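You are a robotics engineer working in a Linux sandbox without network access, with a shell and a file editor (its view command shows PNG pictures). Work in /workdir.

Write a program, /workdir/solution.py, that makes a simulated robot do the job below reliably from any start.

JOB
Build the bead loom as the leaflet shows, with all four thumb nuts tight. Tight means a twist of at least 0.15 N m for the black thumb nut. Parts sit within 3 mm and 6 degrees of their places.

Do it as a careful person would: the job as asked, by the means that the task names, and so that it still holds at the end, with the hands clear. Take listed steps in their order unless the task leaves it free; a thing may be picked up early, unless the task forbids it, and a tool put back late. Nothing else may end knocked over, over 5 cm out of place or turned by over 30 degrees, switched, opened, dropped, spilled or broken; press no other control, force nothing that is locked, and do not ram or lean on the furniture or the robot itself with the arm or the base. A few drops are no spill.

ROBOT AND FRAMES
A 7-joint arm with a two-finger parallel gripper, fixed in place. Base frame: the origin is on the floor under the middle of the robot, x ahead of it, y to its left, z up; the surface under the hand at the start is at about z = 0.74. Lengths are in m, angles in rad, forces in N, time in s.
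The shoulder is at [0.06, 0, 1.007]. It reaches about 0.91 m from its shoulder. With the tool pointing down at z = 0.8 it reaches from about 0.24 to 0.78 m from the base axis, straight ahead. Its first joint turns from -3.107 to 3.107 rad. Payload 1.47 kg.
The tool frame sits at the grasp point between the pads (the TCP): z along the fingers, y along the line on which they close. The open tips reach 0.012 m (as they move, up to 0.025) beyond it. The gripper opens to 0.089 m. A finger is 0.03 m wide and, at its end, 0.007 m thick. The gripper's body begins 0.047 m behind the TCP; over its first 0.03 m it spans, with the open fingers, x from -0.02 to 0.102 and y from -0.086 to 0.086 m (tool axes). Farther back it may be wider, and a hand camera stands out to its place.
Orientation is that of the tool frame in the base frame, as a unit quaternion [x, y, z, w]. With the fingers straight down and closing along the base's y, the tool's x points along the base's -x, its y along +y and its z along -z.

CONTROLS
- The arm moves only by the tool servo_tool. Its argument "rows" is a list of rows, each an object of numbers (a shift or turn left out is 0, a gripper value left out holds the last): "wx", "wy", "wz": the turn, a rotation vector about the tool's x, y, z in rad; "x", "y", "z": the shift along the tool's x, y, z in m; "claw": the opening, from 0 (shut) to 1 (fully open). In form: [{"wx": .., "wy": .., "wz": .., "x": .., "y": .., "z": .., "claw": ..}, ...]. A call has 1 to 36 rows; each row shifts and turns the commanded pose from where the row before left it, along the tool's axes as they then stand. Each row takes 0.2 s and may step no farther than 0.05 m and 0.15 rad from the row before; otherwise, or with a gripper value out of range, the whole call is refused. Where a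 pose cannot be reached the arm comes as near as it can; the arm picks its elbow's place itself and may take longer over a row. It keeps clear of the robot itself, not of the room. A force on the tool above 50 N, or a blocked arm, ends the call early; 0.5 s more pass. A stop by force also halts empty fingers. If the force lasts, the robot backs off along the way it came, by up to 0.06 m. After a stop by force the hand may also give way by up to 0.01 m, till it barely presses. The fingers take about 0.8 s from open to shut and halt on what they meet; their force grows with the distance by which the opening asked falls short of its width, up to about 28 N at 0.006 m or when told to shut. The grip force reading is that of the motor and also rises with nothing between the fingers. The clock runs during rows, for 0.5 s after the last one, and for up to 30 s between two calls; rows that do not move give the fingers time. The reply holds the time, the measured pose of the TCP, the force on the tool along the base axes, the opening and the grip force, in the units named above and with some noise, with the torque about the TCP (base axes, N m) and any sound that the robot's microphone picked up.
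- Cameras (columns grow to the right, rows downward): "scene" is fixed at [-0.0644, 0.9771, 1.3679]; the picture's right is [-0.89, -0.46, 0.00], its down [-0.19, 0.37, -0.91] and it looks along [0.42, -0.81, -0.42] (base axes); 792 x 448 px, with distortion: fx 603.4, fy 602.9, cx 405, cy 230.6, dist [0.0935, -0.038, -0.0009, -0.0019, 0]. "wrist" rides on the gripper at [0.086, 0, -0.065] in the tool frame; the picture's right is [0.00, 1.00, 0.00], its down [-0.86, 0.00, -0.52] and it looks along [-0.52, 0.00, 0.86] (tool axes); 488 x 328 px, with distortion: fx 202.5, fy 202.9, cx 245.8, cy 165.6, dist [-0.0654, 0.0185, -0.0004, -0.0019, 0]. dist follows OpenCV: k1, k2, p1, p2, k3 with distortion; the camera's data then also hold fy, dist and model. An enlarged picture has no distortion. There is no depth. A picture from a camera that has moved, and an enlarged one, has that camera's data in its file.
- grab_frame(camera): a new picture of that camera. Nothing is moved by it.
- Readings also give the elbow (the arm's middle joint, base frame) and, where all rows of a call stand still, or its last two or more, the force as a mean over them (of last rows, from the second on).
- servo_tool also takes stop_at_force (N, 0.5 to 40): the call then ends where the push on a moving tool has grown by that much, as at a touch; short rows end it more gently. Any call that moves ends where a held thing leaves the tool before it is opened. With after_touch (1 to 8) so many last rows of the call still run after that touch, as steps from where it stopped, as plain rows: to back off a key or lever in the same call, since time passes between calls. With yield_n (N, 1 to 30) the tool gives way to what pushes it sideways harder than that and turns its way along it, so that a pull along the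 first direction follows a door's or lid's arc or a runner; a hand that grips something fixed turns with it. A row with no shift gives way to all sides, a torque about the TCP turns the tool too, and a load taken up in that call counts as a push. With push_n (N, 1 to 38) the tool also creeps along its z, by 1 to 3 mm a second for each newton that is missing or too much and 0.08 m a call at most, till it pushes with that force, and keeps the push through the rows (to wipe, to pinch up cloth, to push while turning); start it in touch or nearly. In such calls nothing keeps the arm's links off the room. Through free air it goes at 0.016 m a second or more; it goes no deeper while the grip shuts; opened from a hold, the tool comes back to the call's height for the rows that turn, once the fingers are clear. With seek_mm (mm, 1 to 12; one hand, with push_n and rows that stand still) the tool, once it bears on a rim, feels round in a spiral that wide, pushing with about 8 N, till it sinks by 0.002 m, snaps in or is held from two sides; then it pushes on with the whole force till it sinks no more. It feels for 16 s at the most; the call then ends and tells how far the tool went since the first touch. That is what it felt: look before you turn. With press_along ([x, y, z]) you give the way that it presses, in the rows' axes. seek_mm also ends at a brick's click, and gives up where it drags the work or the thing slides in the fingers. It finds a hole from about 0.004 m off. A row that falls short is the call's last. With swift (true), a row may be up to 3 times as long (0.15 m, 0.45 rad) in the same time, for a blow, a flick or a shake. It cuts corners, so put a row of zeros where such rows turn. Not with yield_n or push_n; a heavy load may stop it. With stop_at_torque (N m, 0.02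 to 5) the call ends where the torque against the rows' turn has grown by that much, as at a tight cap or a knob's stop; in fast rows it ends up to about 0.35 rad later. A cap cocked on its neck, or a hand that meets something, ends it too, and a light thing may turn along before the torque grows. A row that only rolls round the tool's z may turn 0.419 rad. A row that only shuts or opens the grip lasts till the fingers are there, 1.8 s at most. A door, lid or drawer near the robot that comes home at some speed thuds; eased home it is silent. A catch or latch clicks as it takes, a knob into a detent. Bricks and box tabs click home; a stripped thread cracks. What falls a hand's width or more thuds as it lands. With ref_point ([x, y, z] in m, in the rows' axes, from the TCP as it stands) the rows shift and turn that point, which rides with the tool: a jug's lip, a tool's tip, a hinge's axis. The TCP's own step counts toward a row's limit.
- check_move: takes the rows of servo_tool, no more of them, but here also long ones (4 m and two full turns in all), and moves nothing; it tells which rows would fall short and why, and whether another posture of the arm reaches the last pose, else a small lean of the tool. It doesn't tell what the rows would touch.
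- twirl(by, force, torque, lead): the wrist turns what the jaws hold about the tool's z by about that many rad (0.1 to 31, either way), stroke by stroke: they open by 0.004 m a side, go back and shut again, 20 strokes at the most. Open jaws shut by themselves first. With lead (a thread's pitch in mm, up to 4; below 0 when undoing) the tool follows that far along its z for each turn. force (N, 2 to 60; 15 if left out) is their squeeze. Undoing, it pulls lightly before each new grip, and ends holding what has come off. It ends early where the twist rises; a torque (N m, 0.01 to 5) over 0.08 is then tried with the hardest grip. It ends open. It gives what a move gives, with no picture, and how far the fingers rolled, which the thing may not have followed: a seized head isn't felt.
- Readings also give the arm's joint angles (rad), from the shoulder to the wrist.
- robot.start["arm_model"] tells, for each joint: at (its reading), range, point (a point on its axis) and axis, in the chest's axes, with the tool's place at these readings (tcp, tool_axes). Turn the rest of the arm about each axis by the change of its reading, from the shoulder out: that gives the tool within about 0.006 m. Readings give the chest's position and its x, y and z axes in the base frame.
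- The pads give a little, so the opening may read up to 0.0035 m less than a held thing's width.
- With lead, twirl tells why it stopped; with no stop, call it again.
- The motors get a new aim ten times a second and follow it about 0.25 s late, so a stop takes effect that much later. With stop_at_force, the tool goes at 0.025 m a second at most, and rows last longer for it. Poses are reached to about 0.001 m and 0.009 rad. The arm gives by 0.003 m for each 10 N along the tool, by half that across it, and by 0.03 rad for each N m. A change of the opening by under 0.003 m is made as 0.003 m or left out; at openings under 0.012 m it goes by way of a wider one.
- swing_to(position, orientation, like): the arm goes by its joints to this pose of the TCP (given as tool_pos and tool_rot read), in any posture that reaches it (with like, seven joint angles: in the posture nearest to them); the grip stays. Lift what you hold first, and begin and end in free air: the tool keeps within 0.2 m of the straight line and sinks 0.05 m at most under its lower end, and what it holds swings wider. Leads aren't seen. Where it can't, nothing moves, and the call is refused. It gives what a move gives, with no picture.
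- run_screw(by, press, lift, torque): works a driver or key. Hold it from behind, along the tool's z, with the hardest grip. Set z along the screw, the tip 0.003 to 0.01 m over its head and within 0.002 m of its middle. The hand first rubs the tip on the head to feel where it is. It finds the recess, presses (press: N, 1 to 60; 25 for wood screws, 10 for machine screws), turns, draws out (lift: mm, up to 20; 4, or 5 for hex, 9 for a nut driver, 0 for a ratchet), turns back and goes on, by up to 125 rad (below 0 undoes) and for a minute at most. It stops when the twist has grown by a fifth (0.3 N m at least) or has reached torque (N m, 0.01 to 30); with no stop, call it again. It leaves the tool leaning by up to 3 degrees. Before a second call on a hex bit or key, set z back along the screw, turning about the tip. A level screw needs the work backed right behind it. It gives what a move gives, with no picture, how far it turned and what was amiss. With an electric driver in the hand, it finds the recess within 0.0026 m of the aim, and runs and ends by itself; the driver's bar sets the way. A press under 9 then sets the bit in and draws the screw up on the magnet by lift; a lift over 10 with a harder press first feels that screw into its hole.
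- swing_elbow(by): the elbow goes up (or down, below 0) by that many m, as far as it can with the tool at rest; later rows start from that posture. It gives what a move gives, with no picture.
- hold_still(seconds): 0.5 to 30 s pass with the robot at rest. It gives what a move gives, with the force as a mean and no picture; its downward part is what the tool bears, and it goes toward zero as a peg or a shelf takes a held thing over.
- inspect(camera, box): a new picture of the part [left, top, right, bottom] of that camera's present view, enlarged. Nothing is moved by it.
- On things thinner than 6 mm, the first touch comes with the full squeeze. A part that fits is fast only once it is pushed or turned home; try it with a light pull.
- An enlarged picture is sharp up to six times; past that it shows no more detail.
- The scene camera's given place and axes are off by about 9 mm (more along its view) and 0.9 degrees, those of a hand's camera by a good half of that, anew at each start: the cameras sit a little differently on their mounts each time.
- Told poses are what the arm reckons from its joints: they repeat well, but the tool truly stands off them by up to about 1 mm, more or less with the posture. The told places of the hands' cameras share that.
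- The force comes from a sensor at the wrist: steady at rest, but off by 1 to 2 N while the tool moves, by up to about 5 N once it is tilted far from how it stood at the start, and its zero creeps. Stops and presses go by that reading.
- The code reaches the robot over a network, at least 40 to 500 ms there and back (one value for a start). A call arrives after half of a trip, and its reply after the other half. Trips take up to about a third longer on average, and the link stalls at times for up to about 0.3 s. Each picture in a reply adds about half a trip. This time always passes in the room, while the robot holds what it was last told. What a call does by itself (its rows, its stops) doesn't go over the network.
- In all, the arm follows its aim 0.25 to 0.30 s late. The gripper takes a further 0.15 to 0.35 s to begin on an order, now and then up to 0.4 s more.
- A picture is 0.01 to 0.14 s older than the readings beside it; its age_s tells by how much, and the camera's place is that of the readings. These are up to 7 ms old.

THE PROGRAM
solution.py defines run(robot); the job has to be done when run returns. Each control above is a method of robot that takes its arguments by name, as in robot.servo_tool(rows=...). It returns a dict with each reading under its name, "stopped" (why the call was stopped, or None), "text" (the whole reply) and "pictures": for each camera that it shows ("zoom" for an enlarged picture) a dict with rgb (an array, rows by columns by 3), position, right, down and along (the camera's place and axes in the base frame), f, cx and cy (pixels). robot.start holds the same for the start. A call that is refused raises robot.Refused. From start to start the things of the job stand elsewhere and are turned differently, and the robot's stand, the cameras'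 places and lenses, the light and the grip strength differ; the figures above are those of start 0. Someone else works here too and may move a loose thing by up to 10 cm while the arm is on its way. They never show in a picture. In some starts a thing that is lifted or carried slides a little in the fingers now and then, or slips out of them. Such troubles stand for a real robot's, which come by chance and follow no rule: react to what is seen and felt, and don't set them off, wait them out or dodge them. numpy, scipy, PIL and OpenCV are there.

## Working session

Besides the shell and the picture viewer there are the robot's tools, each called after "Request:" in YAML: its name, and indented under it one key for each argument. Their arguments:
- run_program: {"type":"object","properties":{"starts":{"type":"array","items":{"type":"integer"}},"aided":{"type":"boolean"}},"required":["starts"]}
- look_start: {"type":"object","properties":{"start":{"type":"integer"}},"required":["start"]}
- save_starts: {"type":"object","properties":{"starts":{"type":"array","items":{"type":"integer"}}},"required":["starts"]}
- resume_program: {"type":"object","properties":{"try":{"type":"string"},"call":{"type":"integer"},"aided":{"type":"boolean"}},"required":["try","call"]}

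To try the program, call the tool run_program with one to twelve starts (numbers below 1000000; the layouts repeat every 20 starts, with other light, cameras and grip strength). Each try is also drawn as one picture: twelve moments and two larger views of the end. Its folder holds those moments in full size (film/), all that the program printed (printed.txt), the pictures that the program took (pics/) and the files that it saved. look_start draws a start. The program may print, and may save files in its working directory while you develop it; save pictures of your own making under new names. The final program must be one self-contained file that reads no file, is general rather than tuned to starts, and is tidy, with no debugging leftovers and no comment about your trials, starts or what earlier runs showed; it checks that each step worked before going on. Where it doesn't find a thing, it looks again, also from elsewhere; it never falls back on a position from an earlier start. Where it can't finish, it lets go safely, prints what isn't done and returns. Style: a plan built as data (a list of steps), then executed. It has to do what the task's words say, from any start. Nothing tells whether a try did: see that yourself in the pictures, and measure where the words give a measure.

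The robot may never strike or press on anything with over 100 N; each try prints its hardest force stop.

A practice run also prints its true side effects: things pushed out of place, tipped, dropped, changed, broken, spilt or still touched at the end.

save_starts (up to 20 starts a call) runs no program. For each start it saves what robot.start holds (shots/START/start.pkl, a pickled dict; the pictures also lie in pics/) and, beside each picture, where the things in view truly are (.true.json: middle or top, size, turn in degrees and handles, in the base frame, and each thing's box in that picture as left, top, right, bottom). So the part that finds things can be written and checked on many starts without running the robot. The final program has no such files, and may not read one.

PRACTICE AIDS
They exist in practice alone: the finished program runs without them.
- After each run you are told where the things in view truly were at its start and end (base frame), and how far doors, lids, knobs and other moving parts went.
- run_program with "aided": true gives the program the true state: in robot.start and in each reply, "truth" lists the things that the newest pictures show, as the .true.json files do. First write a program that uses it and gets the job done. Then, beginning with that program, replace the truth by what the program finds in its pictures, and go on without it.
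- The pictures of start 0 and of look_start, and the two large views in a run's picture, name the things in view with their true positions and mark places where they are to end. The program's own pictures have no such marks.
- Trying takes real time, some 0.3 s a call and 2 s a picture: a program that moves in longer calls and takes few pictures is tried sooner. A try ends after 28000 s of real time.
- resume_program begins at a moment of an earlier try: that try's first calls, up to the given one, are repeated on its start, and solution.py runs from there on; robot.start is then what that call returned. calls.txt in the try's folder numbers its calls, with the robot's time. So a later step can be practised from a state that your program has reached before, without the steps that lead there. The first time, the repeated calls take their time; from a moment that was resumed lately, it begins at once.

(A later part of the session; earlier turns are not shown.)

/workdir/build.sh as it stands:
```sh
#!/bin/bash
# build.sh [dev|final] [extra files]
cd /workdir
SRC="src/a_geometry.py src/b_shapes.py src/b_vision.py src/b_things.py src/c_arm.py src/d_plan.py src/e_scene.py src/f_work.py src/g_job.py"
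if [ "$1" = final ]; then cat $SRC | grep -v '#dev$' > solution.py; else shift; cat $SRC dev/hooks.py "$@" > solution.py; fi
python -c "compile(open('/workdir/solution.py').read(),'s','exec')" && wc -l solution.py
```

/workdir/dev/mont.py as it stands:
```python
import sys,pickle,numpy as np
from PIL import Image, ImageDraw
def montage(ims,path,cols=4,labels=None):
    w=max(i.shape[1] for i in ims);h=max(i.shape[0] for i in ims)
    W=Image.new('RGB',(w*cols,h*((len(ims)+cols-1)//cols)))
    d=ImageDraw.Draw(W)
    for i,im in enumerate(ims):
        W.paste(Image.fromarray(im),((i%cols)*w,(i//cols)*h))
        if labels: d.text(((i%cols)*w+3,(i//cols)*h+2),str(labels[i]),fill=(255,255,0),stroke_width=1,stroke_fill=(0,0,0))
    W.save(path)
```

```bash
cd /workdir && cat src/g_job.py; 
```

```text
# ---------------------------------------------------------------- the job

TRIES = 20
SLACK = 2.5
RED = 0.4
HELD = (2 * MM, 1.5 * MM, 0.5 * MM, 0.006, 0.02, 0.006)
SLID = (4 * MM, 1.5 * MM, 4 * MM, 0.02, 0.2, 0.02)
SLIDES = [pose((x * MM, 0, z * MM), swing * Y)
          for x in (0, -4, 4) for z in range(0, 40, 5) for swing in (0, -0.15, 0.15, -0.35, 0.35)]
SEATED = (0.8 * MM, 0.8 * MM, 0.6 * MM, 0.01, 0.01, 0.02)
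ASKEW = (3 * MM, 3 * MM, 3 * MM, 0.05, 0.05, 0.05)


class Job(Worker):
    """Carries out the steps of the plan."""

    def __init__(self, robot):
        super().__init__(robot)
        self.tight = set()

    # ------------------------------------------------------------ choosing

    def candidates(self, step):
        """The loose parts that suit the step, those on the bed and near its seat first."""
        scene, seat = self.scene, self.scene.seat(step)[:3, 3]
        parts = sorted(scene.loose(step.kind), key=lambda part: (part not in scene.strays(), norm(part.middle - seat)))
        if step.kind is REEL and len(parts) > 1:
            return [max(parts, key=lambda part: part.redness if step.red else -part.redness)]
        if step.kind is REEL and REEL in scene.lacking():
            return [part for part in parts if (part.redness > RED) == step.red]
        return parts

    def claim(self, step):
        """Counts a loose part as fitted if it sits on the step's seat; tells whether one does."""
        for part in self.candidates(step):
            aside, above, angle = misfit(part, self.scene.seat(step))
            if max(aside, abs(above)) < SLACK * MM and angle < 0.085 and (step in self.tight or not step.thread):
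                note("  claim", np.array([aside / MM, above / MM, np.degrees(angle)]))  #dev
                part.step = step
                return True
        return False

    def choose(self, step):
        """The part to take next, its move or None, and whether that move ends on the step's seat."""
        scene, parts = self.scene, self.candidates(step)
        if not parts:
            raise Unfinished(f"the {step.kind.name} cannot be found")
        for stray in scene.strays():
            move = stray.kind is not step.kind and self.planner.clear_away(stray, scene)
            if move:
                return stray, move, False
        for part in parts:
            move, final = self.planner.advance(part, scene.seat(step), scene)
            if move:
                return part, move, final
        return parts[0], None, False

    # ------------------------------------------------------------ taking and letting go

    def take(self, part, move):
        """Looks at the part once more and grips it."""
        arm, scene, grip = self.arm, self.scene, move.grip
        turn, planned = inv(part.pose) @ move.pick.pose, Thing(part.kind, part.pose)
        self.travel(move.pick.pose @ grip.pose, move.pick.opening)
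        view = self.snap(part.skin, 2.6)
        score = scene.follow_part(part, [view]) if nearest_views([view], part.middle, 1) else 1.0
        note("  seen %.2f" % score, (part.middle - planned.middle) / MM, "polar", arm.polar(arm.pose)[3:], "joints", arm.joints)  #dev
        show("pick", [view], [part], scene.things())  #dev
        if score < LIKELY / 2:
            scene.forget(part)
            raise Mishap(f"the {part.kind.name} is not where it was", part.middle)
        tool, hand = part.pose @ turn @ grip.pose, hand_shape(move.pick.opening)
        if clearance(hand, tool, scene.things(part)) < 2 * MM:
            scene.track_round([view], part.middle, touched=False)
        moved = norm(part.middle - planned.middle) > 4 * MM or norm(rotvec(inv(planned.pose) @ part.pose)) > 0.45
        if moved or clearance(hand, tool, scene.things(part)) < 0:
            raise Mishap(f"the {part.kind.name} has moved")
        self.go([shifted(tool, (arm.aim[2, 3] - tool[2, 3] - 4 * MM) * Z)], trust=1.0)
        if self.lower(tool) and arm.pose[2, 3] > tool[2, 3] + 2 * MM:
            raise Mishap(f"the hand met something on its way to the {part.kind.name}", part.middle)
        arm.grip(0)
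        error = inv(tool) @ arm.pose
        note("  grip", arm.opening / MM, "error", error[:3, 3] / MM, arm.reply["contact_force"])  #dev
        self.load, self.width = part, grip.width
        self.hold = inv(grip.pose @ pose(error[:3, 3] * (1, 0, 1), rotvec(error) * Y))
        self.check_load()

    def release(self, opening):
        self.load = None
        self.arm.grip(opening)
        self.arm.aim = self.arm.pose
        self.rise()

    def set_down(self, move):
        """Brings the held part to a free place and lets it go where it touches."""
        part, place = self.load, move.place.pose
        self.travel(place @ inv(self.hold))
        self.sight_load(self.snap(part.skin, 2.3))
        self.go([shifted(place @ inv(self.hold), 0.012 * Z)], step=0.005, stop_at_force=8)
        self.lower(shifted(place @ inv(self.hold), -6 * MM * Z), [6 * MM], force=3.0)
        note("  set down", (part.pose - place)[:3, 3] / MM)  #dev
        self.release(move.place.opening)
        self.find_anew(part)

    def dislodge(self, part):
        """Pushes or draws a part that cannot be gripped a little way into the open."""
        tug = self.planner.tug(part, self.scene)
        note("  tug", tug and tug.shift, tug and tug.on_top, tug and self.arm.polar(tug.start))  #dev
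        if tug:
            self.travel(tug.start, 0.0)
            self.go([shifted(tug.start, 0.02 * Z)], step=0.005, trust=1.0, stop_at_force=4)
            if self.lower(shifted(tug.start, -2 * MM * Z * tug.on_top), [2 * MM], force=3.0):
                self.arm.drag(tug.shift)
            else:
                self.arm.follow([shifted(tug.start, tug.shift)], step=0.003, stop_at_force=8)
                self.arm.follow([shifted(self.arm.aim, -3 * MM * unit(tug.shift))])
            note("  tugged", (self.arm.pose - tug.start)[:3, 3] / MM)  #dev
            self.rise()
        self.find_anew(part)

    # ------------------------------------------------------------ fitting

    def sight_load(self, view):
        """Measures how the part sits in the fingers: about as it was taken, or else slid down and swung."""
        def oddness(change):
            slide = apply(change, pads[:3, 3]) - pads[:3, 3]
            fall = max(0.0, -slide[2])
            return 0.05 + min(12 * fall, 0.16) + 40 * norm(slide + fall * Z) + 0.3 * norm(rotvec(change))

        part, tool = self.load, self.arm.pose
        pads = tool @ pose((tip_reach(self.width) - 6 * MM) * Z)
        depth = 6 * MM - apply(inv(pads), part.skin)[:, 2].min()
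        T, share = fit(part.shape, part.pose, [view], HELD, pivot=pads)
        found = [(share, T)]
        for slide in [slide for slide in SLIDES if share < 0.85 and slide[2, 3] < depth]:
            T, share = fit(part.shape, pads @ slide @ inv(pads) @ part.pose, [view], SLID, pivot=pads)
            found.append((share - oddness(T @ inv(part.pose)), T))
        share, T = best_of(found)
        note("  held %.2f best %.2f" % (found[0][0], share), apply(inv(tool) @ T - self.hold, part.shape.middle) / MM, np.degrees(rotvec(inv(tool) @ T @ inv(self.hold))))  #dev
        if share > 0.35:
            part.pose, self.hold = T, inv(tool) @ T

    def sight(self, step, touched=True):
        """Measures the held part and the bed under it in one picture; tells whether the bed was made out."""
        scene, part = self.scene, self.load
        seat = scene.seat(step)[:3, 3]
        view = self.snap(np.vstack([part.skin, seat + grid(0.02, 0.02)]), 2.3)
        self.sight_load(view)
        tracked = scene.track(scene.bed, [view], seat, touched)
        show("sight", [view], [part, scene.bed], scene.parts)  #dev
        return tracked

    def height(self, step, part=None):
        """How far the part, by default the held one, is above its seat, in mm."""
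        return misfit(part or self.load, self.scene.seat(step))[1] / MM

    def bear_down(self, step, force):
        """Lowers the held part straight toward its seat until that takes this force."""
        below = 4 + force
        marks = [(mark + below) * MM for mark in (*step.rims, step.thread, self.height(step))]
        self.lower(shifted(self.arm.aim, -marks[-1] * Z), marks, force)
        note("  bear", force, "%.1f" % self.height(step), self.arm.reply["contact_force"], self.arm.reply["stopped"] is not None)  #dev

    def push_home(self, step):
        """Pushes the held part down, feeling round for its guide where it is stuck; tells whether it got in."""
        entered = (step.rims[-1] + step.thread) / 2
        self.bear_down(step, 4.0)
        for _ in range(3):
            if self.height(step) > step.thread + 1.2:
                self.bear_down(step, step.push)
            stuck = self.height(step)
            if stuck < entered:
                break
            self.check_load(self.arm.seek())
            note("  seek %.1f" % self.height(step), self.arm.reply["stopped"], self.arm.reply["time_s"])  #dev
            self.bear_down(step, 3.0)
            if self.height(step) > stuck - 1.5:
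                break
        return -6 < self.height(step) < entered

    def insert(self, step, turn):
        """Brings the held part over its seat and down into it."""
        def goal(T):
            return self.scene.seat(step) @ T @ turn @ inv(self.hold)

        def above(height):
            return shifted(goal(np.eye(4)), height * MM * Z)

        for _ in range(3):
            self.travel(above(0))
            if not self.sight(step):
                self.find_bed()
                self.travel(above(0))
            centred = above((self.arm.aim - above(2))[2, 3] / MM)
            self.go([centred, above(step.rims[0] + 10)], step=0.005, stop_at_force=8)
            self.sight(step, touched=False)
            first, *rest = [goal(T) for T in step.way_in] or [above(step.rims[0] + 6), above(step.rims[0] + 5)]
            self.go([first], trust=1.0)
            note("  above", self.arm.pose[:3, :3].T @ (self.arm.pose - first)[:3, 3] / MM)  #dev
            self.check_load(self.arm.follow(rest, stop_at_force=15))
            note("  way in %.1f" % self.height(step), self.arm.reply["stopped"], self.arm.reply["contact_force"])  #dev
            if self.push_home(step):
                return
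        raise Mishap(f"the {step.kind.name} does not go into its place")

    def straddle(self, tool):
        """Has the fingers round the nut at this pose, with the arm square; tells whether they got down there."""
        arm = self.arm
        tilted = norm(rotvec(inv(tool) @ arm.pose) * (1, 1, 0.1)) > 0.04
        if tilted or norm((tool - arm.pose)[:3, 3]) > 4 * MM or abs(arm.joints[2]) > 0.8:
            self.release(max(self.width, NUT_WIDTH) + 0.012)
            self.travel(tool)
            self.lower(tool)
            note("  regrip", (arm.pose - tool)[:3, 3] / MM)  #dev
        return arm.pose[2, 3] < tool[2, 3] + 4 * MM

    def tighten(self, step):
        """Runs the nut down, with the wrist unwound between the runs; tells whether the twist asked for was reached."""
        part, arm = self.load, self.arm
        on_stud = pose(np.r_[part.middle[:2], part.middle[2] - part.shape.middle[2]])
        upright = on_stud @ from_above(5.5) @ pose(-tip_reach(NUT_WIDTH) * Z)
        tool = self.planner.turning_pose(upright, self.scene.leaflet)
        for _ in range(6):
            if not self.straddle(tool):
                break
            self.load = None
            note("  twirl from", arm.joints)  #dev
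            stopped = arm.screw(NUT_TORQUE) or ""
            note("  twirl %.1f" % ((arm.pose - tool)[2, 3] / MM), stopped, self.arm.reply["time_s"], arm.joints, arm.opening)  #dev
            if "torque" in stopped:
                self.tight.add(step)
            if "torque" in stopped or "nothing" in stopped:
                break
            tool = shifted(tool, (arm.pose - tool)[2, 3] * Z)
            arm.grip(NUT_WIDTH + 0.014)
            self.go(arm.arc(arm.polar(arm.aim, arm.joints[6]), arm.polar(tool)), stop_at_force=15)
        return step in self.tight

    def seated(self, part, views):
        """Whether the views show the part on its seat."""
        others, seat = self.scene.around(part.middle, part), self.scene.seat(part.step)
        T, share = fit(part.shape, part.pose, views, SEATED, others, (5, 3, 2))
        raised = [shifted(part.pose, height * MM * Z) for height in (0, 4, 8)]
        free, free_share = best_fit(part.shape, raised, views, ASKEW, others, enough=1.0)
        aside, above, angle = misfit(Thing(part.kind, free), seat)
        note("  seated %.2f free %.2f" % (share, free_share), np.array([aside / MM, above / MM, np.degrees(angle)]))  #dev
        show("seated", views, [Thing(part.kind, T)], others)  #dev
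        within = np.hypot(aside, above) < 3 * MM and angle < 0.1
        return share > max(0.45, free_share - 0.1) or (within and free_share > 0.5)

    def fit_part(self, step, part, move):
        """Takes the part, fits it, and checks by feel and by sight that it is home."""
        scene = self.scene
        turn = inv(scene.seat(step)) @ move.place.pose
        aside, above, angle = misfit(part, scene.seat(step))
        engaged = aside < 2 * MM and above < (step.rims[-1] - 1) * MM and angle < 0.08
        self.tight.discard(step)
        self.take(part, move)
        if not (engaged and self.push_home(step) and self.height(step) < step.thread + SLACK):
            self.insert(step, turn)
        home = self.tighten(step) if step.thread else self.height(step) < SLACK
        part.pose, part.step = scene.seat(step) @ turn, step
        self.release(max(move.place.opening, self.arm.opening))
        roll = self.arm.roll(self.arm.pose)
        views = [self.snap(np.vstack([part.skin, scene.seat(step)[:3, 3] + grid(0.02, 0.02)]), 2.3),
                 *self.look_at(part.middle, roll - np.copysign(1.4, roll), 0.6, part.shape.radius + 0.02)]
        scene.track(scene.bed, views, scene.seat(step)[:3, 3])
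        if not (home and self.seated(part, views)):
            raise Mishap(f"the {part.kind.name} may not be seated", part.middle)

    # ------------------------------------------------------------ the plan

    def free_hand(self):
        """Sets down what the hand holds, as gently as it can, opens it and lifts it clear."""
        part = self.load
        with contextlib.suppress(Mishap):
            if part:
                self.rise()
                for spot in self.scene.free_spots(part)[:1]:
                    self.travel(shifted(self.arm.aim, (spot - part.middle) * (1, 1, 0)))
        with contextlib.suppress(Mishap):
            if self.load:
                self.lower(shifted(self.arm.aim, (TABLE - 5 * MM - part.skin[:, 2].min()) * Z))
                self.scene.forget(part)
        with contextlib.suppress(Mishap):
            self.release(self.arm.opening + 8 * MM)

    def recover(self, mishap):
        """Frees the hand after a mishap; returns the place that needs a look, if any."""
        part = self.load
        self.free_hand()
        if self.arm.tangled():
            note("  tangled", self.arm.joints)  #dev
            self.go_home()
        return part.middle if part else mishap.near

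    def carry_out(self, step):
        note("==", step.name, self.arm.reply["time_s"])  #dev
        trouble = None
        for _ in range(TRIES):
            try:
                self.search(step.kind, self.recover(trouble) if trouble else None)
                trouble = None
                if self.claim(step):
                    return
                part, move, final = self.choose(step)
                if move: note("  move", final, "rest", part.kind.rest_of(part.pose), part.kind.rest_of(move.place.pose), "cost %.1f %.1f %.1f" % (move.grip.cost, move.pick.cost, move.place.cost), "width", move.grip.width, move.pick.opening, move.place.opening)  #dev
                if final:
                    return self.fit_part(step, part, move)
                if move:
                    self.take(part, move)
                    self.set_down(move)
                else:
                    self.dislodge(part)
            except Mishap as mishap:
                note("  MISHAP", mishap, mishap.near, self.arm.reply["time_s"])  #dev
                self.scene.reopen(step)
                trouble = mishap
        raise Unfinished(f"{step.name}: {trouble or 'too many tries'}")

    def review(self):
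        """Looks the loom over, and reopens the steps whose parts are not on their seats."""
        scene = self.scene
        views = [view for stop in self.bed_stops() for view in self.look_at(*stop)]
        scene.relocate(scene.bed, views)
        uppermost = [part for part in scene.fitted() if part.kind not in (POST, PIN)]
        for part in [part for part in uppermost if not self.seated(part, nearest_views(views, part.middle, 3))]:
            note("review doubts", part.step.name)  #dev
            self.find_anew(part)
            self.claim(part.step)

    def build(self):
        self.survey()
        for _ in range(3):
            for step in self.scene.open_steps():
                self.carry_out(step)
            note("== review", self.arm.reply["time_s"])  #dev
            with contextlib.suppress(Mishap):
                self.review()
            if not self.scene.open_steps():
                return


def run(robot):
    job = Job(robot)
    try:
        job.build()
    except (Mishap, Unfinished, robot.Refused) as reason:
        print("Stopped:", reason)
        with contextlib.suppress(Mishap, robot.Refused):
            job.free_hand()
    left = [step.name for step in job.scene.open_steps()]
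    print("Not done: " + ", ".join(left) if left else "The loom is built.")
    note("END", job.arm.reply["time_s"], left)  #dev
```

```bash
cd /workdir && ./build.sh dev && python dev/lint.py | head -20; cp -r src dev/src_v7
```

```text
2094 solution.py
attr? inspect 1609
attr? Refused 2059
attr? servo_tool 785
attr? servo_tool 791
attr? servo_tool 797
attr? twirl 803
attr? Refused 809
attr? servo_tool 769
attr? swing_to 810
attr? Refused 2061
attr? inspect 1615
unused ['run']
long [2084, 2086, 2094]
```

Request:
run_program:
  starts: [164,157,159,167,168,166,154,150,151,152,153,155]

```text
start 164: the program ran to its end; ended at 1298 s after 414 calls; force stops 0; side effects: none; picture: runs/022_start164/film.png
truly, at the start (base frame, m): loom bed middle [0.339, 0.351, 0.773], turned -94.0 degrees; loom post middle [0.077, 0.589, 0.767], turned -44.0 degrees; loom post middle [0.166, 0.642, 0.767], turned -27.0 degrees; warp roller middle [0.127, 0.626, 0.755], turned -134.0 degrees; red warp comb middle [0.185, 0.665, 0.776], turned 46.0 degrees; reel pin middle [0.247, 0.606, 0.774], turned -44.0 degrees; red thread reel middle [0.173, 0.514, 0.76], turned 133.0 degrees; loom post middle [0.547, 0.095, 0.767], turned -161.0 degrees; loom post middle [0.452, 0.118, 0.762], turned 64.0 degrees; warp roller middle [0.59, 0.158, 0.755], turned -131.0 degrees; red warp comb middle [0.647, 0.2, 0.776], turned 49.0 degrees; reel pin middle [0.711, 0.145, 0.774], turned -41.0 degrees; white thread reel middle [0.497, 0.057, 0.76], turned 178.0 degrees; black thumb nut middle [0.024, 0.56, 0.753], turned -65.0 degrees; black thumb nut middle [0.097, 0.495, 0.753], turned 71.0 degrees; black thumb nut middle [0.634, 0.027, 0.753], turned -84.0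 degrees
truly, at the end (base frame, m): loom bed middle [0.339, 0.35, 0.773], turned -94.0 degrees; loom post middle [0.388, 0.489, 0.774], turned 86.0 degrees; loom post middle [0.308, 0.494, 0.774], turned 86.0 degrees; warp roller middle [0.348, 0.484, 0.785], turned 87.0 degrees; red warp comb middle [0.345, 0.446, 0.777], turned -94.0 degrees; reel pin middle [0.391, 0.382, 0.773], turned -64.0 degrees; red thread reel middle [0.39, 0.382, 0.773], turned 54.0 degrees; loom post middle [0.369, 0.207, 0.774], turned -94.0 degrees; loom post middle [0.29, 0.212, 0.774], turned -94.0 degrees; warp roller middle [0.329, 0.217, 0.785], turned -94.0 degrees; red warp comb middle [0.333, 0.256, 0.777], turned 86.0 degrees; reel pin middle [0.386, 0.312, 0.773], turned -18.0 degrees; white thread reel middle [0.386, 0.311, 0.773], turned -140.0 degrees; black thumb nut middle [0.388, 0.495, 0.805], turned -134.0 degrees; black thumb nut middle [0.308, 0.501, 0.805], turned 46.0 degrees; black thumb nut middle [0.369, 0.2, 0.805], turned -51.0 degrees
The loom is built.

start 157: the program ran to its end; ended at 1277 s after 383 calls; force stops 0; side effects: none; picture: runs/022_start157/film.png
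truly, at the start (base frame, m): loom bed middle [0.443, -0.151, 0.773], turned 178.0 degrees; loom post middle [0.422, 0.256, 0.767], turned 16.0 degrees; loom post middle [0.412, 0.186, 0.767], turned 72.0 degrees; warp roller middle [0.489, 0.226, 0.755], turned 179.0 degrees; red warp comb middle [0.558, 0.21, 0.776], turned -1.0 degrees; reel pin middle [0.556, 0.125, 0.774], turned -91.0 degrees; red thread reel middle [0.471, 0.127, 0.76], turned -15.0 degrees; loom post middle [0.411, -0.349, 0.767], turned -49.0 degrees; loom post middle [0.331, -0.431, 0.767], turned 55.0 degrees; warp roller middle [0.47, -0.39, 0.755], turned 175.0 degrees; red warp comb middle [0.537, -0.411, 0.776], turned -5.0 degrees; reel pin middle [0.529, -0.496, 0.774], turned -95.0 degrees; white thread reel middle [0.392, -0.506, 0.76], turned 29.0 degrees; black thumb nut middle [0.367, 0.216, 0.753], turned -2.0 degrees; black thumb nut middle [0.369, 0.169, 0.753], turned -91.0 degrees; black thumb nut middle [0.47, -0.489, 0.753], turned 131.0 degrees
truly, at the end (base frame, m): loom bed middle [0.432, -0.15, 0.773], turned 179.0 degrees; loom post middle [0.29, -0.187, 0.774], turned 179.0 degrees; loom post middle [0.292, -0.107, 0.774], turned 179.0 degrees; warp roller middle [0.298, -0.147, 0.785], turned -1.0 degrees; red warp comb middle [0.337, -0.149, 0.777], turned 179.0 degrees; reel pin middle [0.396, -0.199, 0.773], turned -136.0 degrees; red thread reel middle [0.466, -0.2, 0.773], turned -91.0 degrees; loom post middle [0.574, -0.113, 0.774], turned -1.0 degrees; loom post middle [0.573, -0.193, 0.774], turned -1.0 degrees; warp roller middle [0.567, -0.154, 0.785], turned 179.0 degrees; red warp comb middle [0.527, -0.152, 0.777], turned -1.0 degrees;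 reel pin middle [0.466, -0.201, 0.773], turned -76.0 degrees; white thread reel middle [0.397, -0.199, 0.773], turned 57.0 degrees; black thumb nut middle [0.285, -0.107, 0.805], turned -49.0 degrees; black thumb nut middle [0.581, -0.113, 0.805], turned -156.0 degrees; black thumb nut middle [0.579, -0.193, 0.805], turned 175.0 degrees
The loom is built.

start 159: the program ran to its end; ended at 1306 s after 406 calls; force stops 0; side effects: none; picture: runs/022_start159/film.png
truly, at the start (base frame, m): loom bed middle [0.46, 0.221, 0.773], turned 173.0 degrees; loom post middle [0.196, 0.482, 0.767], turned -48.0 degrees; loom post middle [0.252, 0.445, 0.767], turned -153.0 degrees; warp roller middle [0.248, 0.515, 0.755], turned -138.0 degrees; red warp comb middle [0.31, 0.55, 0.776], turned 42.0 degrees; reel pin middle [0.366, 0.486, 0.774], turned -48.0 degrees; red thread reel middle [0.298, 0.405, 0.76], turned 53.0 degrees; loom post middle [0.63, 0.023, 0.767], turned -52.0 degrees; loom post middle [0.56, -0.007, 0.767], turned -50.0 degrees; warp roller middle [0.685, 0.053, 0.755], turned -142.0 degrees; red warp comb middle [0.748, 0.083, 0.776], turned 38.0 degrees; reel pin middle [0.8, 0.016, 0.774], turned -52.0 degrees; white thread reel middle [0.745, -0.027, 0.76], turned -52.0 degrees; black thumb nut middle [0.153, 0.443, 0.753], turned -48.0 degrees; black thumb nut middle [0.221, 0.373, 0.753], turned 123.0 degrees; black thumb nut middle [0.695, -0.086, 0.753], turned 62.0 degrees
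truly, at the end (base frame, m): loom bed middle [0.459, 0.217, 0.773], turned 172.0 degrees; loom post middle [0.314, 0.196, 0.774], turned 172.0 degrees; loom post middle [0.325, 0.275, 0.774], turned 172.0 degrees; warp roller middle [0.327, 0.234, 0.785], turned 172.0 degrees; red warp comb middle [0.365, 0.229, 0.777], turned -8.0 degrees; reel pin middle [0.487, 0.163, 0.773], turned -82.0 degrees; red thread reel middle [0.487, 0.163, 0.773], turned 14.0 degrees; loom post middle [0.605, 0.237, 0.774], turned -7.0 degrees; loom post middle [0.594, 0.159, 0.774], turned -8.0 degrees; warp roller middle [0.593, 0.2, 0.785], turned -8.0 degrees; red warp comb middle [0.553, 0.204, 0.777], turned 172.0 degrees; reel pin middle [0.418, 0.172, 0.773], turned -21.0 degrees; white thread reel middle [0.419, 0.173, 0.773], turned -14.0 degrees; black thumb nut middle [0.307, 0.197, 0.805], turned -146.0 degrees; black thumb nut middle [0.318, 0.276, 0.805], turned 106.0 degrees; black thumb nut middle [0.601, 0.157, 0.805], turned 85.0 degrees
The loom is built.

start 167: the program ran to its end; ended at 1395 s after 385 calls; force stops 0; side effects: none; picture: runs/022_start167/film.png
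truly, at the start (base frame, m): loom bed middle [0.475, 0.21, 0.773], turned -145.0 degrees; loom post middle [0.215, 0.462, 0.767], turned 56.0 degrees; loom post middle [0.243, 0.426, 0.767], turned 135.0 degrees; warp roller middle [0.244, 0.512, 0.755], turned -135.0 degrees; red warp comb middle [0.303, 0.55, 0.776], turned 45.0 degrees; reel pin middle [0.363, 0.49, 0.774], turned -45.0 degrees; red thread reel middle [0.387, 0.41, 0.755], turned 133.0 degrees; loom post middle [0.569, 0.054, 0.762], turned -138.0 degrees; loom post middle [0.768, -0.02, 0.767], turned -124.0 degrees; warp roller middle [0.689, 0.037, 0.755], turned -136.0 degrees; red warp comb middle [0.748, 0.075, 0.776], turned 44.0 degrees; reel pin middle [0.808, 0.014, 0.774], turned -46.0 degrees; white thread reel middle [0.694, -0.116, 0.76], turned 33.0 degrees; black thumb nut middle [0.16, 0.472, 0.753], turned -47.0 degrees; black thumb nut middle [0.202, 0.385, 0.753], turned -45.0 degrees; black thumb nut middle [0.596, -0.039, 0.753], turned -46.0 degrees
truly, at the end (base frame, m): loom bed middle [0.474, 0.205, 0.773], turned -145.0 degrees; loom post middle [0.382, 0.091, 0.774], turned -145.0 degrees; loom post middle [0.336, 0.156, 0.774], turned -145.0 degrees; warp roller middle [0.364, 0.129, 0.785], turned 35.0 degrees; red warp comb middle [0.397, 0.15, 0.777], turned -145.0 degrees; reel pin middle [0.474, 0.145, 0.773], turned -79.0 degrees; red thread reel middle [0.531, 0.186, 0.773], turned 43.0 degrees; loom post middle [0.566, 0.32, 0.774], turned 35.0 degrees; loom post middle [0.612, 0.255, 0.774], turned 35.0 degrees; warp roller middle [0.583, 0.283, 0.785], turned -145.0 degrees; red warp comb middle [0.552, 0.26, 0.777], turned 36.0 degrees; reel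 pin middle [0.531, 0.185, 0.773], turned -25.0 degrees; white thread reel middle [0.475, 0.145, 0.773], turned 88.0 degrees; black thumb nut middle [0.377, 0.087, 0.805], turned -141.0 degrees; black thumb nut middle [0.33, 0.152, 0.805], turned -94.0 degrees; black thumb nut middle [0.571, 0.324, 0.805], turned -27.0 degrees
The loom is built.

start 168: the program ran to its end; ended at 1417 s after 423 calls; force stops 0; side effects: none; picture: runs/022_start168/film.png
truly, at the start (base frame, m): loom bed middle [0.498, 0.255, 0.773], turned -118.0 degrees; loom post middle [0.182, 0.541, 0.767], turned -84.0 degrees; loom post middle [0.233, 0.513, 0.767], turned 132.0 degrees; warp roller middle [0.238, 0.599, 0.755], turned -138.0 degrees; red warp comb middle [0.298, 0.634, 0.776], turned 42.0 degrees; reel pin middle [0.356, 0.572, 0.774], turned -48.0 degrees; red thread reel middle [0.363, 0.374, 0.755], turned 143.0 degrees; loom post middle [0.671, 0.213, 0.762], turned -131.0 degrees; loom post middle [0.605, 0.027, 0.767], turned -59.0 degrees; warp roller middle [0.693, 0.108, 0.755], turned -137.0 degrees; red warp comb middle [0.753, 0.144, 0.776], turned 43.0 degrees; reel pin middle [0.811, 0.082, 0.774], turned -47.0 degrees; white thread reel middle [0.789, 0.045, 0.76], turned -134.0 degrees; black thumb nut middle [0.419, 0.504, 0.748], turned -168.0 degrees; black thumb nut middle [0.19, 0.474, 0.753], turned -48.0 degrees; black thumb nut middle [0.699, -0.053, 0.753], turned 55.0 degrees
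truly, at the end (base frame, m): loom bed middle [0.493, 0.243, 0.773], turned -120.0 degrees; loom post middle [0.457, 0.101, 0.774], turned -120.0 degrees; loom post middle [0.388, 0.14, 0.774], turned -120.0 degrees; warp roller middle [0.427, 0.127, 0.785], turned 60.0 degrees; red warp comb middle [0.446, 0.161, 0.777], turned -120.0 degrees; reel pin middle [0.519, 0.188, 0.773], turned -90.0 degrees; red thread reel middle [0.554, 0.249, 0.773], turned 129.0 degrees; loom post middle [0.529, 0.386, 0.774], turned 60.0 degrees; loom post middle [0.598, 0.346, 0.774], turned 60.0 degrees; warp roller middle [0.56, 0.36, 0.785], turned -120.0 degrees; red warp comb middle [0.541, 0.325, 0.777], turned 60.0 degrees; reel pin middle [0.554, 0.248, 0.773], turned -1.0 degrees; white thread reel middle [0.519, 0.187, 0.773], turned -116.0 degrees; black thumb nut middle [0.532, 0.391, 0.805], turned 175.0 degrees; black thumb nut middle [0.454, 0.095, 0.805], turned -80.0 degrees; black thumb nut middle [0.385, 0.135, 0.805], turned 147.0 degrees
The loom is built.

start 166: the program ran to its end; ended at 1450 s after 464 calls; force stops 0; side effects: none; picture: runs/022_start166/film.png
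truly, at the start (base frame, m): loom bed middle [0.385, 0.304, 0.773], turned 96.0 degrees; loom post middle [0.12, 0.55, 0.767], turned -48.0 degrees; loom post middle [0.167, 0.498, 0.767], turned 132.0 degrees; warp roller middle [0.173, 0.583, 0.755], turned -138.0 degrees; red warp comb middle [0.234, 0.618, 0.776], turned 42.0 degrees; reel pin middle [0.291, 0.554, 0.774], turned -48.0 degrees; red thread reel middle [0.238, 0.508, 0.76], turned -48.0 degrees; loom post middle [0.562, 0.098, 0.767], turned 134.0 degrees; loom post middle [0.612, 0.039, 0.767], turned 122.0 degrees; warp roller middle [0.632, 0.122, 0.755], turned -148.0 degrees; red warp comb middle [0.699, 0.146, 0.776], turned 32.0 degrees; reel pin middle [0.744, 0.074, 0.774], turned -58.0 degrees; white thread reel middle [0.664, 0.039, 0.76], turned -40.0 degrees; black thumb nut middle [0.077, 0.512, 0.753], turned -48.0 degrees; black thumb nut middle [0.124, 0.459, 0.753], turned -48.0 degrees; black thumb nut middle [0.535, 0.041, 0.753], turned 13.0 degrees
truly, at the end (base frame, m): loom bed middle [0.383, 0.303, 0.773], turned 95.0 degrees; loom post middle [0.332, 0.441, 0.774], turned 95.0 degrees; loom post middle [0.411, 0.447, 0.774], turned 94.0 degrees; warp roller middle [0.373, 0.437, 0.785], turned 94.0 degrees; red warp comb middle [0.374, 0.398, 0.777], turned -85.0 degrees; reel pin middle [0.335, 0.264, 0.773], turned -71.0 degrees; red thread reel middle [0.336, 0.264, 0.773], turned -64.0 degrees; loom post middle [0.433, 0.166, 0.774], turned -85.0 degrees; loom post middle [0.354, 0.16, 0.774], turned -86.0 degrees; warp roller middle [0.393, 0.17, 0.785], turned -85.0 degrees; red warp comb middle [0.39, 0.209, 0.777], turned 95.0 degrees; reel pin middle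 [0.33, 0.334, 0.773], turned -11.0 degrees; white thread reel middle [0.329, 0.335, 0.773], turned 161.0 degrees; black thumb nut middle [0.331, 0.448, 0.805], turned -51.0 degrees; black thumb nut middle [0.411, 0.454, 0.805], turned -46.0 degrees; black thumb nut middle [0.434, 0.159, 0.805], turned -33.0 degrees
The loom is built.

start 154: the program ran to its end; ended at 1332 s after 408 calls; force stops 0; side effects: none; picture: runs/022_start154/film.png
truly, at the start (base frame, m): loom bed middle [0.36, 0.332, 0.773], turned -87.0 degrees; loom post middle [0.094, 0.6, 0.767], turned 129.0 degrees; loom post middle [0.201, 0.606, 0.767], turned -42.0 degrees; warp roller middle [0.145, 0.607, 0.755], turned -131.0 degrees; red warp comb middle [0.202, 0.649, 0.776], turned 49.0 degrees; reel pin middle [0.266, 0.593, 0.774], turned -41.0 degrees; red thread reel middle [0.22, 0.54, 0.76], turned -41.0 degrees; loom post middle [0.531, 0.114, 0.767], turned -51.0 degrees; loom post middle [0.638, 0.052, 0.767], turned -135.0 degrees; warp roller middle [0.585, 0.145, 0.755], turned -141.0 degrees; red warp comb middle [0.647, 0.177, 0.776], turned 39.0 degrees; reel pin middle [0.701, 0.112, 0.774], turned -51.0 degrees; white thread reel middle [0.68, 0.077, 0.76], turned 139.0 degrees; black thumb nut middle [0.059, 0.523, 0.753], turned -41.0 degrees; black thumb nut middle [0.117, 0.546, 0.753], turned -55.0 degrees; black thumb nut middle [0.57, -0.024, 0.753], turned 35.0 degrees
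truly, at the end (base frame, m): loom bed middle [0.36, 0.325, 0.773], turned -84.0 degrees; loom post middle [0.384, 0.47, 0.774], turned 96.0 degrees; loom post middle [0.306, 0.462, 0.774], turned 96.0 degrees; warp roller middle [0.346, 0.459, 0.785], turned 96.0 degrees; red warp comb middle [0.35, 0.42, 0.777], turned -84.0 degrees; reel pin middle [0.406, 0.366, 0.773], turned -54.0 degrees; red thread reel middle [0.406, 0.366, 0.773], turned -80.0 degrees; loom post middle [0.336, 0.181, 0.774], turned -84.0 degrees; loom post middle [0.416, 0.189, 0.774], turned -84.0 degrees; warp roller middle [0.374, 0.192, 0.785], turned -84.0 degrees; red warp comb middle [0.37, 0.231, 0.777], turned 96.0 degrees; reel pin middle [0.414, 0.296, 0.773], turned -55.0 degrees; white thread reel middle [0.414, 0.296, 0.773], turned 149.0 degrees; black thumb nut middle [0.384, 0.477, 0.805], turned -54.0 degrees; black thumb nut middle [0.304, 0.468, 0.805], turned -80.0 degrees; black thumb nut middle [0.416, 0.183, 0.805], turned 96.0 degrees
The loom is built.

start 150: the program ran to its end; ended at 1468 s after 413 calls; force stops 0; side effects: none; picture: runs/022_start150/film.png
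truly, at the start (base frame, m): loom bed middle [0.504, -0.107, 0.773], turned 96.0 degrees; loom post middle [0.429, 0.259, 0.767], turned 92.0 degrees; loom post middle [0.418, 0.17, 0.767], turned 91.0 degrees; warp roller middle [0.478, 0.231, 0.755], turned -179.0 degrees; red warp comb middle [0.547, 0.217, 0.776], turned 1.0 degrees; reel pin middle [0.548, 0.132, 0.774], turned -89.0 degrees; red thread reel middle [0.484, 0.109, 0.76], turned 120.0 degrees; loom post middle [0.425, -0.399, 0.767], turned -97.0 degrees; loom post middle [0.364, -0.282, 0.762], turned -23.0 degrees; warp roller middle [0.484, -0.417, 0.755], turned 173.0 degrees; red warp comb middle [0.551, -0.44, 0.776], turned -7.0 degrees; reel pin middle [0.54, -0.524, 0.774], turned -97.0 degrees; white thread reel middle [0.42, -0.461, 0.76], turned -5.0 degrees; black thumb nut middle [0.38, 0.266, 0.753], turned 133.0 degrees; black thumb nut middle [0.375, 0.19, 0.753], turned 164.0 degrees; black thumb nut middle [0.354, -0.361, 0.753], turned -65.0 degrees
truly, at the end (base frame, m): loom bed middle [0.495, -0.112, 0.773], turned 94.0 degrees; loom post middle [0.444, 0.026, 0.774], turned 95.0 degrees; loom post middle [0.524, 0.032, 0.774], turned 94.0 degrees; warp roller middle [0.485, 0.022, 0.785], turned 95.0 degrees; red warp comb middle [0.487, -0.017, 0.777], turned -86.0 degrees; reel pin middle [0.447, -0.151, 0.773], turned -131.0 degrees; red thread reel middle [0.448, -0.15, 0.773], turned 86.0 degrees; loom post middle [0.466, -0.255, 0.774], turned -86.0 degrees; loom post middle [0.546, -0.25, 0.774], turned -85.0 degrees; warp roller middle [0.506, -0.245, 0.785], turned -86.0 degrees; red warp comb middle [0.502, -0.206, 0.777], turned 95.0 degrees; reel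 pin middle [0.442, -0.081, 0.773], turned -53.0 degrees; white thread reel middle [0.442, -0.08, 0.773], turned 28.0 degrees; black thumb nut middle [0.443, 0.033, 0.805], turned 27.0 degrees; black thumb nut middle [0.523, 0.039, 0.805], turned 133.0 degrees; black thumb nut middle [0.546, -0.256, 0.805], turned -62.0 degrees
The loom is built.

start 151: the program ran to its end; ended at 1616 s after 449 calls; force stops 0; side effects: none; picture: runs/022_start151/film.png
truly, at the start (base frame, m): loom bed middle [0.494, -0.113, 0.773], turned -91.0 degrees; loom post middle [0.363, 0.159, 0.767], turned 177.0 degrees; loom post middle [0.526, 0.203, 0.767], turned 94.0 degrees; warp roller middle [0.486, 0.256, 0.755], turned 178.0 degrees; red warp comb middle [0.554, 0.239, 0.776], turned -2.0 degrees; reel pin middle [0.551, 0.154, 0.774], turned -92.0 degrees; red thread reel middle [0.376, -0.002, 0.755], turned -44.0 degrees; loom post middle [0.39, -0.417, 0.767], turned 124.0 degrees; loom post middle [0.349, -0.266, 0.762], turned 169.0 degrees; warp roller middle [0.485, -0.415, 0.755], turned -175.0 degrees; red warp comb middle [0.555, -0.424, 0.776], turned 5.0 degrees; reel pin middle [0.562, -0.509, 0.774], turned -85.0 degrees; white thread reel middle [0.438, -0.507, 0.76], turned 85.0 degrees; black thumb nut middle [0.367, 0.27, 0.753], turned -92.0 degrees; black thumb nut middle [0.365, 0.2, 0.753], turned -92.0 degrees; black thumb nut middle [0.343, -0.317, 0.748], turned -148.0 degrees
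truly, at the end (base frame, m): loom bed middle [0.488, -0.11, 0.773], turned -92.0 degrees; loom post middle [0.453, 0.033, 0.774], turned 88.0 degrees; loom post middle [0.532, 0.03, 0.774], turned 88.0 degrees; warp roller middle [0.492, 0.024, 0.785], turned -92.0 degrees; red warp comb middle [0.492, -0.014, 0.777], turned -92.0 degrees; reel pin middle [0.539, -0.076, 0.773], turned -106.0 degrees; red thread reel middle [0.539, -0.075, 0.773], turned -46.0 degrees; loom post middle [0.524, -0.252, 0.774], turned -92.0 degrees; loom post middle [0.444, -0.249, 0.774], turned -92.0 degrees; warp roller middle [0.485, -0.243, 0.785], turned 88.0 degrees; red warp comb middle [0.486, -0.204, 0.777], turned 88.0 degrees; reel pin middle [0.537, -0.146, 0.773], turned -62.0 degrees; white thread reel middle [0.537, -0.145, 0.773], turned 151.0 degrees; black thumb nut middle [0.533, 0.037, 0.805], turned 148.0 degrees; black thumb nut middle [0.453, 0.04, 0.805], turned -141.0 degrees; black thumb nut middle [0.444, -0.256, 0.805], turned -154.0 degrees
The loom is built.

start 152: the program ran to its end; ended at 1386 s after 440 calls; force stops 0; side effects: none; picture: runs/022_start152/film.png
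truly, at the start (base frame, m): loom bed middle [0.497, 0.321, 0.773], turned -43.0 degrees; loom post middle [0.177, 0.552, 0.767], turned -111.0 degrees; loom post middle [0.289, 0.37, 0.762], turned 0.0 degrees; warp roller middle [0.244, 0.583, 0.755], turned -135.0 degrees; red warp comb middle [0.303, 0.621, 0.776], turned 45.0 degrees; reel pin middle [0.363, 0.561, 0.774], turned -45.0 degrees; red thread reel middle [0.278, 0.445, 0.76], turned -164.0 degrees; loom post middle [0.656, 0.198, 0.762], turned -135.0 degrees; loom post middle [0.701, -0.031, 0.767], turned -67.0 degrees; warp roller middle [0.696, 0.111, 0.755], turned -139.0 degrees; red warp comb middle [0.758, 0.144, 0.776], turned 41.0 degrees; reel pin middle [0.813, 0.08, 0.774], turned -49.0 degrees; white thread reel middle [0.738, 0.024, 0.76], turned 65.0 degrees; black thumb nut middle [0.238, 0.518, 0.753], turned 173.0 degrees; black thumb nut middle [0.202, 0.456, 0.753], turned -45.0 degrees; black thumb nut middle [0.537, 0.088, 0.748], turned -142.0 degrees
truly, at the end (base frame, m): loom bed middle [0.498, 0.311, 0.773], turned -44.0 degrees; loom post middle [0.425, 0.438, 0.774], turned 136.0 degrees; loom post middle [0.369, 0.381, 0.774], turned 136.0 degrees; warp roller middle [0.403, 0.405, 0.785], turned 135.0 degrees; red warp comb middle [0.43, 0.378, 0.777], turned -44.0 degrees; reel pin middle [0.507, 0.372, 0.773], turned -60.0 degrees; red thread reel middle [0.508, 0.372, 0.773], turned -178.0 degrees; loom post middle [0.572, 0.185, 0.774], turned -44.0 degrees; loom post middle [0.627, 0.242, 0.774], turned -44.0 degrees; warp roller middle [0.594, 0.218, 0.785], turned -44.0 degrees; red warp comb middle [0.566, 0.246, 0.777], turned 136.0 degrees; reel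 pin middle [0.558, 0.323, 0.773], turned -29.0 degrees; white thread reel middle [0.558, 0.323, 0.773], turned 97.0 degrees; black thumb nut middle [0.419, 0.443, 0.805], turned 127.0 degrees; black thumb nut middle [0.364, 0.386, 0.805], turned -94.0 degrees; black thumb nut middle [0.576, 0.18, 0.805], turned -95.0 degrees
The loom is built.

start 153: the program ran to its end; ended at 1372 s after 438 calls; force stops 0; side effects: none; picture: runs/022_start153/film.png
truly, at the start (base frame, m): loom bed middle [0.555, 0.381, 0.773], turned -37.0 degrees; loom post middle [0.326, 0.405, 0.762], turned -64.0 degrees; loom post middle [0.275, 0.544, 0.767], turned 135.0 degrees; warp roller middle [0.275, 0.63, 0.755], turned -135.0 degrees; red warp comb middle [0.334, 0.668, 0.776], turned 45.0 degrees; reel pin middle [0.394, 0.608, 0.774], turned -45.0 degrees; red thread reel middle [0.311, 0.504, 0.76], turned 18.0 degrees; loom post middle [0.662, 0.084, 0.767], turned -175.0 degrees; loom post middle [0.693, 0.047, 0.767], turned -11.0 degrees; warp roller middle [0.722, 0.16, 0.755], turned -135.0 degrees; red warp comb middle [0.782, 0.197, 0.776], turned 45.0 degrees; reel pin middle [0.841, 0.137, 0.774], turned -45.0 degrees; white thread reel middle [0.81, 0.074, 0.76], turned 139.0 degrees; black thumb nut middle [0.184, 0.552, 0.753], turned -45.0 degrees; black thumb nut middle [0.234, 0.502, 0.753], turned -45.0 degrees; black thumb nut middle [0.548, 0.147, 0.748], turned -134.0 degrees
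truly, at the end (base frame, m): loom bed middle [0.555, 0.381, 0.773], turned -38.0 degrees; loom post middle [0.42, 0.436, 0.774], turned 142.0 degrees; loom post middle [0.468, 0.499, 0.774], turned 142.0 degrees; warp roller middle [0.449, 0.462, 0.785], turned -38.0 degrees; red warp comb middle [0.48, 0.44, 0.777], turned -37.0 degrees; reel pin middle [0.558, 0.442, 0.773], turned -64.0 degrees; red thread reel middle [0.558, 0.443, 0.773], turned -75.0 degrees; loom post middle [0.643, 0.264, 0.774], turned -37.0 degrees; loom post middle [0.691, 0.327, 0.774], turned -38.0 degrees; warp roller middle [0.662, 0.3, 0.785], turned -38.0 degrees; red warp comb middle [0.631, 0.324, 0.777], turned 142.0 degrees; reel pin middle [0.613, 0.399, 0.774], turned -53.0 degrees; white thread reel middle [0.613, 0.398, 0.773], turned -165.0 degrees; black thumb nut middle [0.463, 0.503, 0.805], turned -80.0 degrees; black thumb nut middle [0.414, 0.44, 0.805], turned -83.0 degrees; black thumb nut middle [0.648, 0.259, 0.805], turned -150.0 degrees
The loom is built.

start 155: the program ran to its end; ended at 1350 s after 407 calls; force stops 0; side effects: none; picture: runs/022_start155/film.png
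truly, at the start (base frame, m): loom bed middle [0.461, -0.022, 0.773], turned -95.0 degrees; loom post middle [0.421, 0.331, 0.767], turned 114.0 degrees; loom post middle [0.426, 0.271, 0.767], turned 86.0 degrees; warp roller middle [0.492, 0.326, 0.755], turned 176.0 degrees; red warp comb middle [0.559, 0.306, 0.776], turned -4.0 degrees; reel pin middle [0.553, 0.221, 0.774], turned -94.0 degrees; red thread reel middle [0.51, 0.23, 0.76], turned -115.0 degrees; loom post middle [0.422, -0.281, 0.767], turned 166.0 degrees; loom post middle [0.406, -0.406, 0.767], turned -141.0 degrees; warp roller middle [0.475, -0.302, 0.755], turned -180.0 degrees; red warp comb middle [0.544, -0.317, 0.776], turned 0.0 degrees; reel pin middle [0.544, -0.402, 0.774], turned -90.0 degrees; white thread reel middle [0.346, -0.411, 0.76], turned 99.0 degrees; black thumb nut middle [0.373, 0.344, 0.753], turned -94.0 degrees; black thumb nut middle [0.368, 0.275, 0.753], turned -94.0 degrees; black thumb nut middle [0.346, -0.265, 0.753], turned -58.0 degrees
truly, at the end (base frame, m): loom bed middle [0.454, -0.023, 0.773], turned -93.0 degrees; loom post middle [0.502, 0.116, 0.774], turned 87.0 degrees; loom post middle [0.422, 0.12, 0.774], turned 87.0 degrees; warp roller middle [0.462, 0.111, 0.785], turned 87.0 degrees; red warp comb middle [0.459, 0.072, 0.777], turned -93.0 degrees; reel pin middle [0.505, 0.01, 0.773], turned -123.0 degrees; red thread reel middle [0.506, 0.01, 0.773], turned -115.0 degrees; loom post middle [0.407, -0.161, 0.774], turned -93.0 degrees; loom post middle [0.486, -0.165, 0.774], turned -92.0 degrees; warp roller middle [0.448, -0.156, 0.785], turned -93.0 degrees; red warp comb middle [0.449, -0.117, 0.777], turned 87.0 degrees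; reel pin middle [0.502, -0.06, 0.773], turned -47.0 degrees; white thread reel middle [0.501, -0.06, 0.773], turned 110.0 degrees; black thumb nut middle [0.502, 0.123, 0.805], turned -138.0 degrees; black thumb nut middle [0.422, 0.127, 0.805], turned -112.0 degrees; black thumb nut middle [0.406, -0.168, 0.805], turned -24.0 degrees
The loom is built.
```

```bash
cd /workdir && grep -E "MISHAP|STOP|doubts|tug|tangled|no viewpoint|regrip|claim" runs/022_start*/log.txt | cut -c1-220; echo; grep -hE "twirl [-0-9]" runs/022_start*/log.txt | cut -c1-150 | awk '{$2="";print}' | cut -c1-70 | sed 's/[0-9.]\+/N/g' | sort | uniq -c | sort -rn | head; cat dev/mm.py
```

```text
runs/022_start150/log.txt:044   regrip [-0.15 -0.33  0.2 ]
runs/022_start150/log.txt:052   MISHAP the thumb nut is not in the fingers [0.37 0.19 0.75] 731.2
runs/022_start151/log.txt:064   STOP stopped in row 8: the held thing left the tool; the commanded pose is now the measured one [ 0.49 -0.02  0.89] [ 0.2   0.05 -0.24  2.19  0.02  1.03  0.  ] 0.0 [-0.1, 0.1, -0.2]
runs/022_start151/log.txt:064   MISHAP the comb is not in the fingers [ 0.49 -0.02  0.86] 1213.9
runs/022_start151/log.txt:083   MISHAP the comb has moved None 1379.1
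runs/022_start151/log.txt:084   MISHAP the comb has moved None 1384.3
runs/022_start152/log.txt:049   regrip [-0.07 -0.09 -0.4 ]
runs/022_start152/log.txt:059   regrip [0.06 0.04 0.27]
runs/022_start152/log.txt:135 review doubts comb 2
runs/022_start152/log.txt:141   claim [ 0.39 -0.32  0.14]
runs/022_start153/log.txt:022   STOP stopped in row 8: the held thing left the tool; the commanded pose is now the measured one [0.66 0.16 0.86] [ 0.12  0.62  0.2   1.5  -0.14  1.03  0.74] 0.0 [-0.1, 0.0, -0.2]
runs/022_start153/log.txt:022   MISHAP the post is not in the fingers [0.66 0.16 0.84] 159.3
runs/022_start153/log.txt:041   MISHAP the roller may not be seated [0.45 0.46 0.78] 301.1
runs/022_start153/log.txt:047   claim [0.32 0.44 0.1 ]
runs/022_start153/log.txt:058   STOP stopped in row 7: the held thing left the tool; the commanded pose is now the measured one [0.31 0.55 0.86] [ 1.04  0.55  0.11  1.61 -0.07  0.99  0.05] 0.0 [0.8, 0.2, 0.1]
runs/022_start153/log.txt:058   MISHAP the thumb nut is not in the fingers [0.31 0.54 0.84] 560.6
runs/022_start153/log.txt:077   regrip [ 0.37 -0.23 -0.05]
runs/022_start154/log.txt:042   STOP stopped in row 8: the held thing left the tool; the commanded pose is now the measured one [0.12 0.55 0.85] [ 1.41  0.39  0.07  1.87 -0.03  0.88 -0.08] 0.0 [0.0, 0.1, -0.1]
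runs/022_start154/log.txt:042   MISHAP the thumb nut is not in the fingers [0.12 0.55 0.83] 334.9
runs/022_start154/log.txt:066   regrip [-0.48 -0.01  0.25]
runs/022_start155/log.txt:121 review doubts comb 2
runs/022_start155/log.txt:127   claim [0.4  0.22 0.13]
runs/022_start157/log.txt:120 review doubts comb 2
runs/022_start157/log.txt:126   claim [0.83 0.81 0.39]
runs/022_start159/log.txt:042   STOP stopped in row 8: the held thing left the tool; the commanded pose is now the measured one [ 0.6  -0.05  0.85] [-0.1   0.38  0.01  1.89  0.    0.87 -0.62] 0.0 [-0.4, -0.2, -0.1]
runs/022_start159/log.txt:042   MISHAP the thumb nut is not in the fingers [ 0.6  -0.06  0.83] 300.8
runs/022_start159/log.txt:051   regrip [-0.01  0.03 -0.44]
runs/022_start159/log.txt:066   regrip [ 0.08 -0.23 -0.06]
runs/022_start164/log.txt:061   regrip [ 0.09  0.27 -0.32]
runs/022_start164/log.txt:069   MISHAP the comb has moved None 1083.5
runs/022_start164/log.txt:122 review doubts comb 2
runs/022_start164/log.txt:128   claim [0.8  0.54 0.05]
runs/022_start166/log.txt:027   STOP stopped in row 19: the held thing left the tool; the commanded pose is now the measured one [0.29 0.47 0.86] [ 0.73  0.33  0.41  1.98 -0.16  0.86 -1.52] 0.0 [0.1, 0.1, -0.1]
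runs/022_start166/log.txt:027   MISHAP the post is not in the fingers [0.29 0.47 0.84] 211.9
runs/022_start166/log.txt:049   STOP stopped in row 4: the held thing left the tool; the commanded pose is now the measured one [0.5  0.09 0.85] [ 0.16  0.11  0.05  2.27 -0.01  0.76 -0.09] 0.0 [0.1, 0.0, -0.2]
runs/022_start166/log.txt:049   MISHAP the thumb nut is not in the fingers [0.5  0.09 0.83] 363.6
runs/022_start166/log.txt:076   STOP stopped in row 4: the held thing left the tool; the commanded pose is now the measured one [0.63 0.17 0.89] [ 0.27  0.51  0.03  1.59 -0.02  1.05  1.09] 0.0 [0.3, 0.1, -0.1]
runs/022_start166/log.txt:076   MISHAP the comb is not in the fingers [0.63 0.17 0.86] 1141.0
runs/022_start166/log.txt:108   STOP stopped in row 8: the held thing left the tool; the commanded pose is now the measured one [0.58 0.18 0.86] [ 0.23  0.38  0.12  1.87 -0.05  0.91  0.09] 0.0 [0.2, -0.2, -0.1]
runs/022_start166/log.txt:108   MISHAP the reel is not in the fingers [0.58 0.18 0.84] 1374.2
runs/022_start168/log.txt:054   regrip [ 0.26 -0.55 -0.39]
runs/022_start168/log.txt:101   MISHAP the reel is not in the fingers [0.79 0.04 0.76] 1336.3

     41 N  -N N [ N N -N N N N N] N
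     24 N  -N the twist at the wrist rose to the torque asked for N [ 
     11 N  -N N [-N -N N N N N N] N
      9 N  N the twist at the wrist rose to the torque asked for N [ N
      9 N  -N the twist at the wrist rose to the torque asked for N [
      7 N  -N N [ N -N N N N N N] N
      3 N  N the twist at the wrist rose to the torque asked for N [ 
      3 N  -N N [-N -N N N N N N ] N
      3 N  -N N [ N -N N N -N N N] N
      2 N  -N the twist at the wrist rose to the torque asked for N [-
# montage over runs: mm.py RUN start:pic start:pic ...
import sys,glob,cv2
sys.path.insert(0,'/workdir/dev')
from mont import montage
F=[];L=[]
for a in sys.argv[2:]:
    s,p=a.split(':')
    for i in p.split(','):
        f=glob.glob(f'/workdir/runs/{sys.argv[1]}_start{s}/v{int(i):03d}_*.jpg')
        if f: F.append(f[0]);L.append(s+' '+f[0].split('/')[-1][:-4])
montage([cv2.imread(f)[...,::-1].copy() for f in F],'/workdir/pics/c.png',3,labels=L)
```

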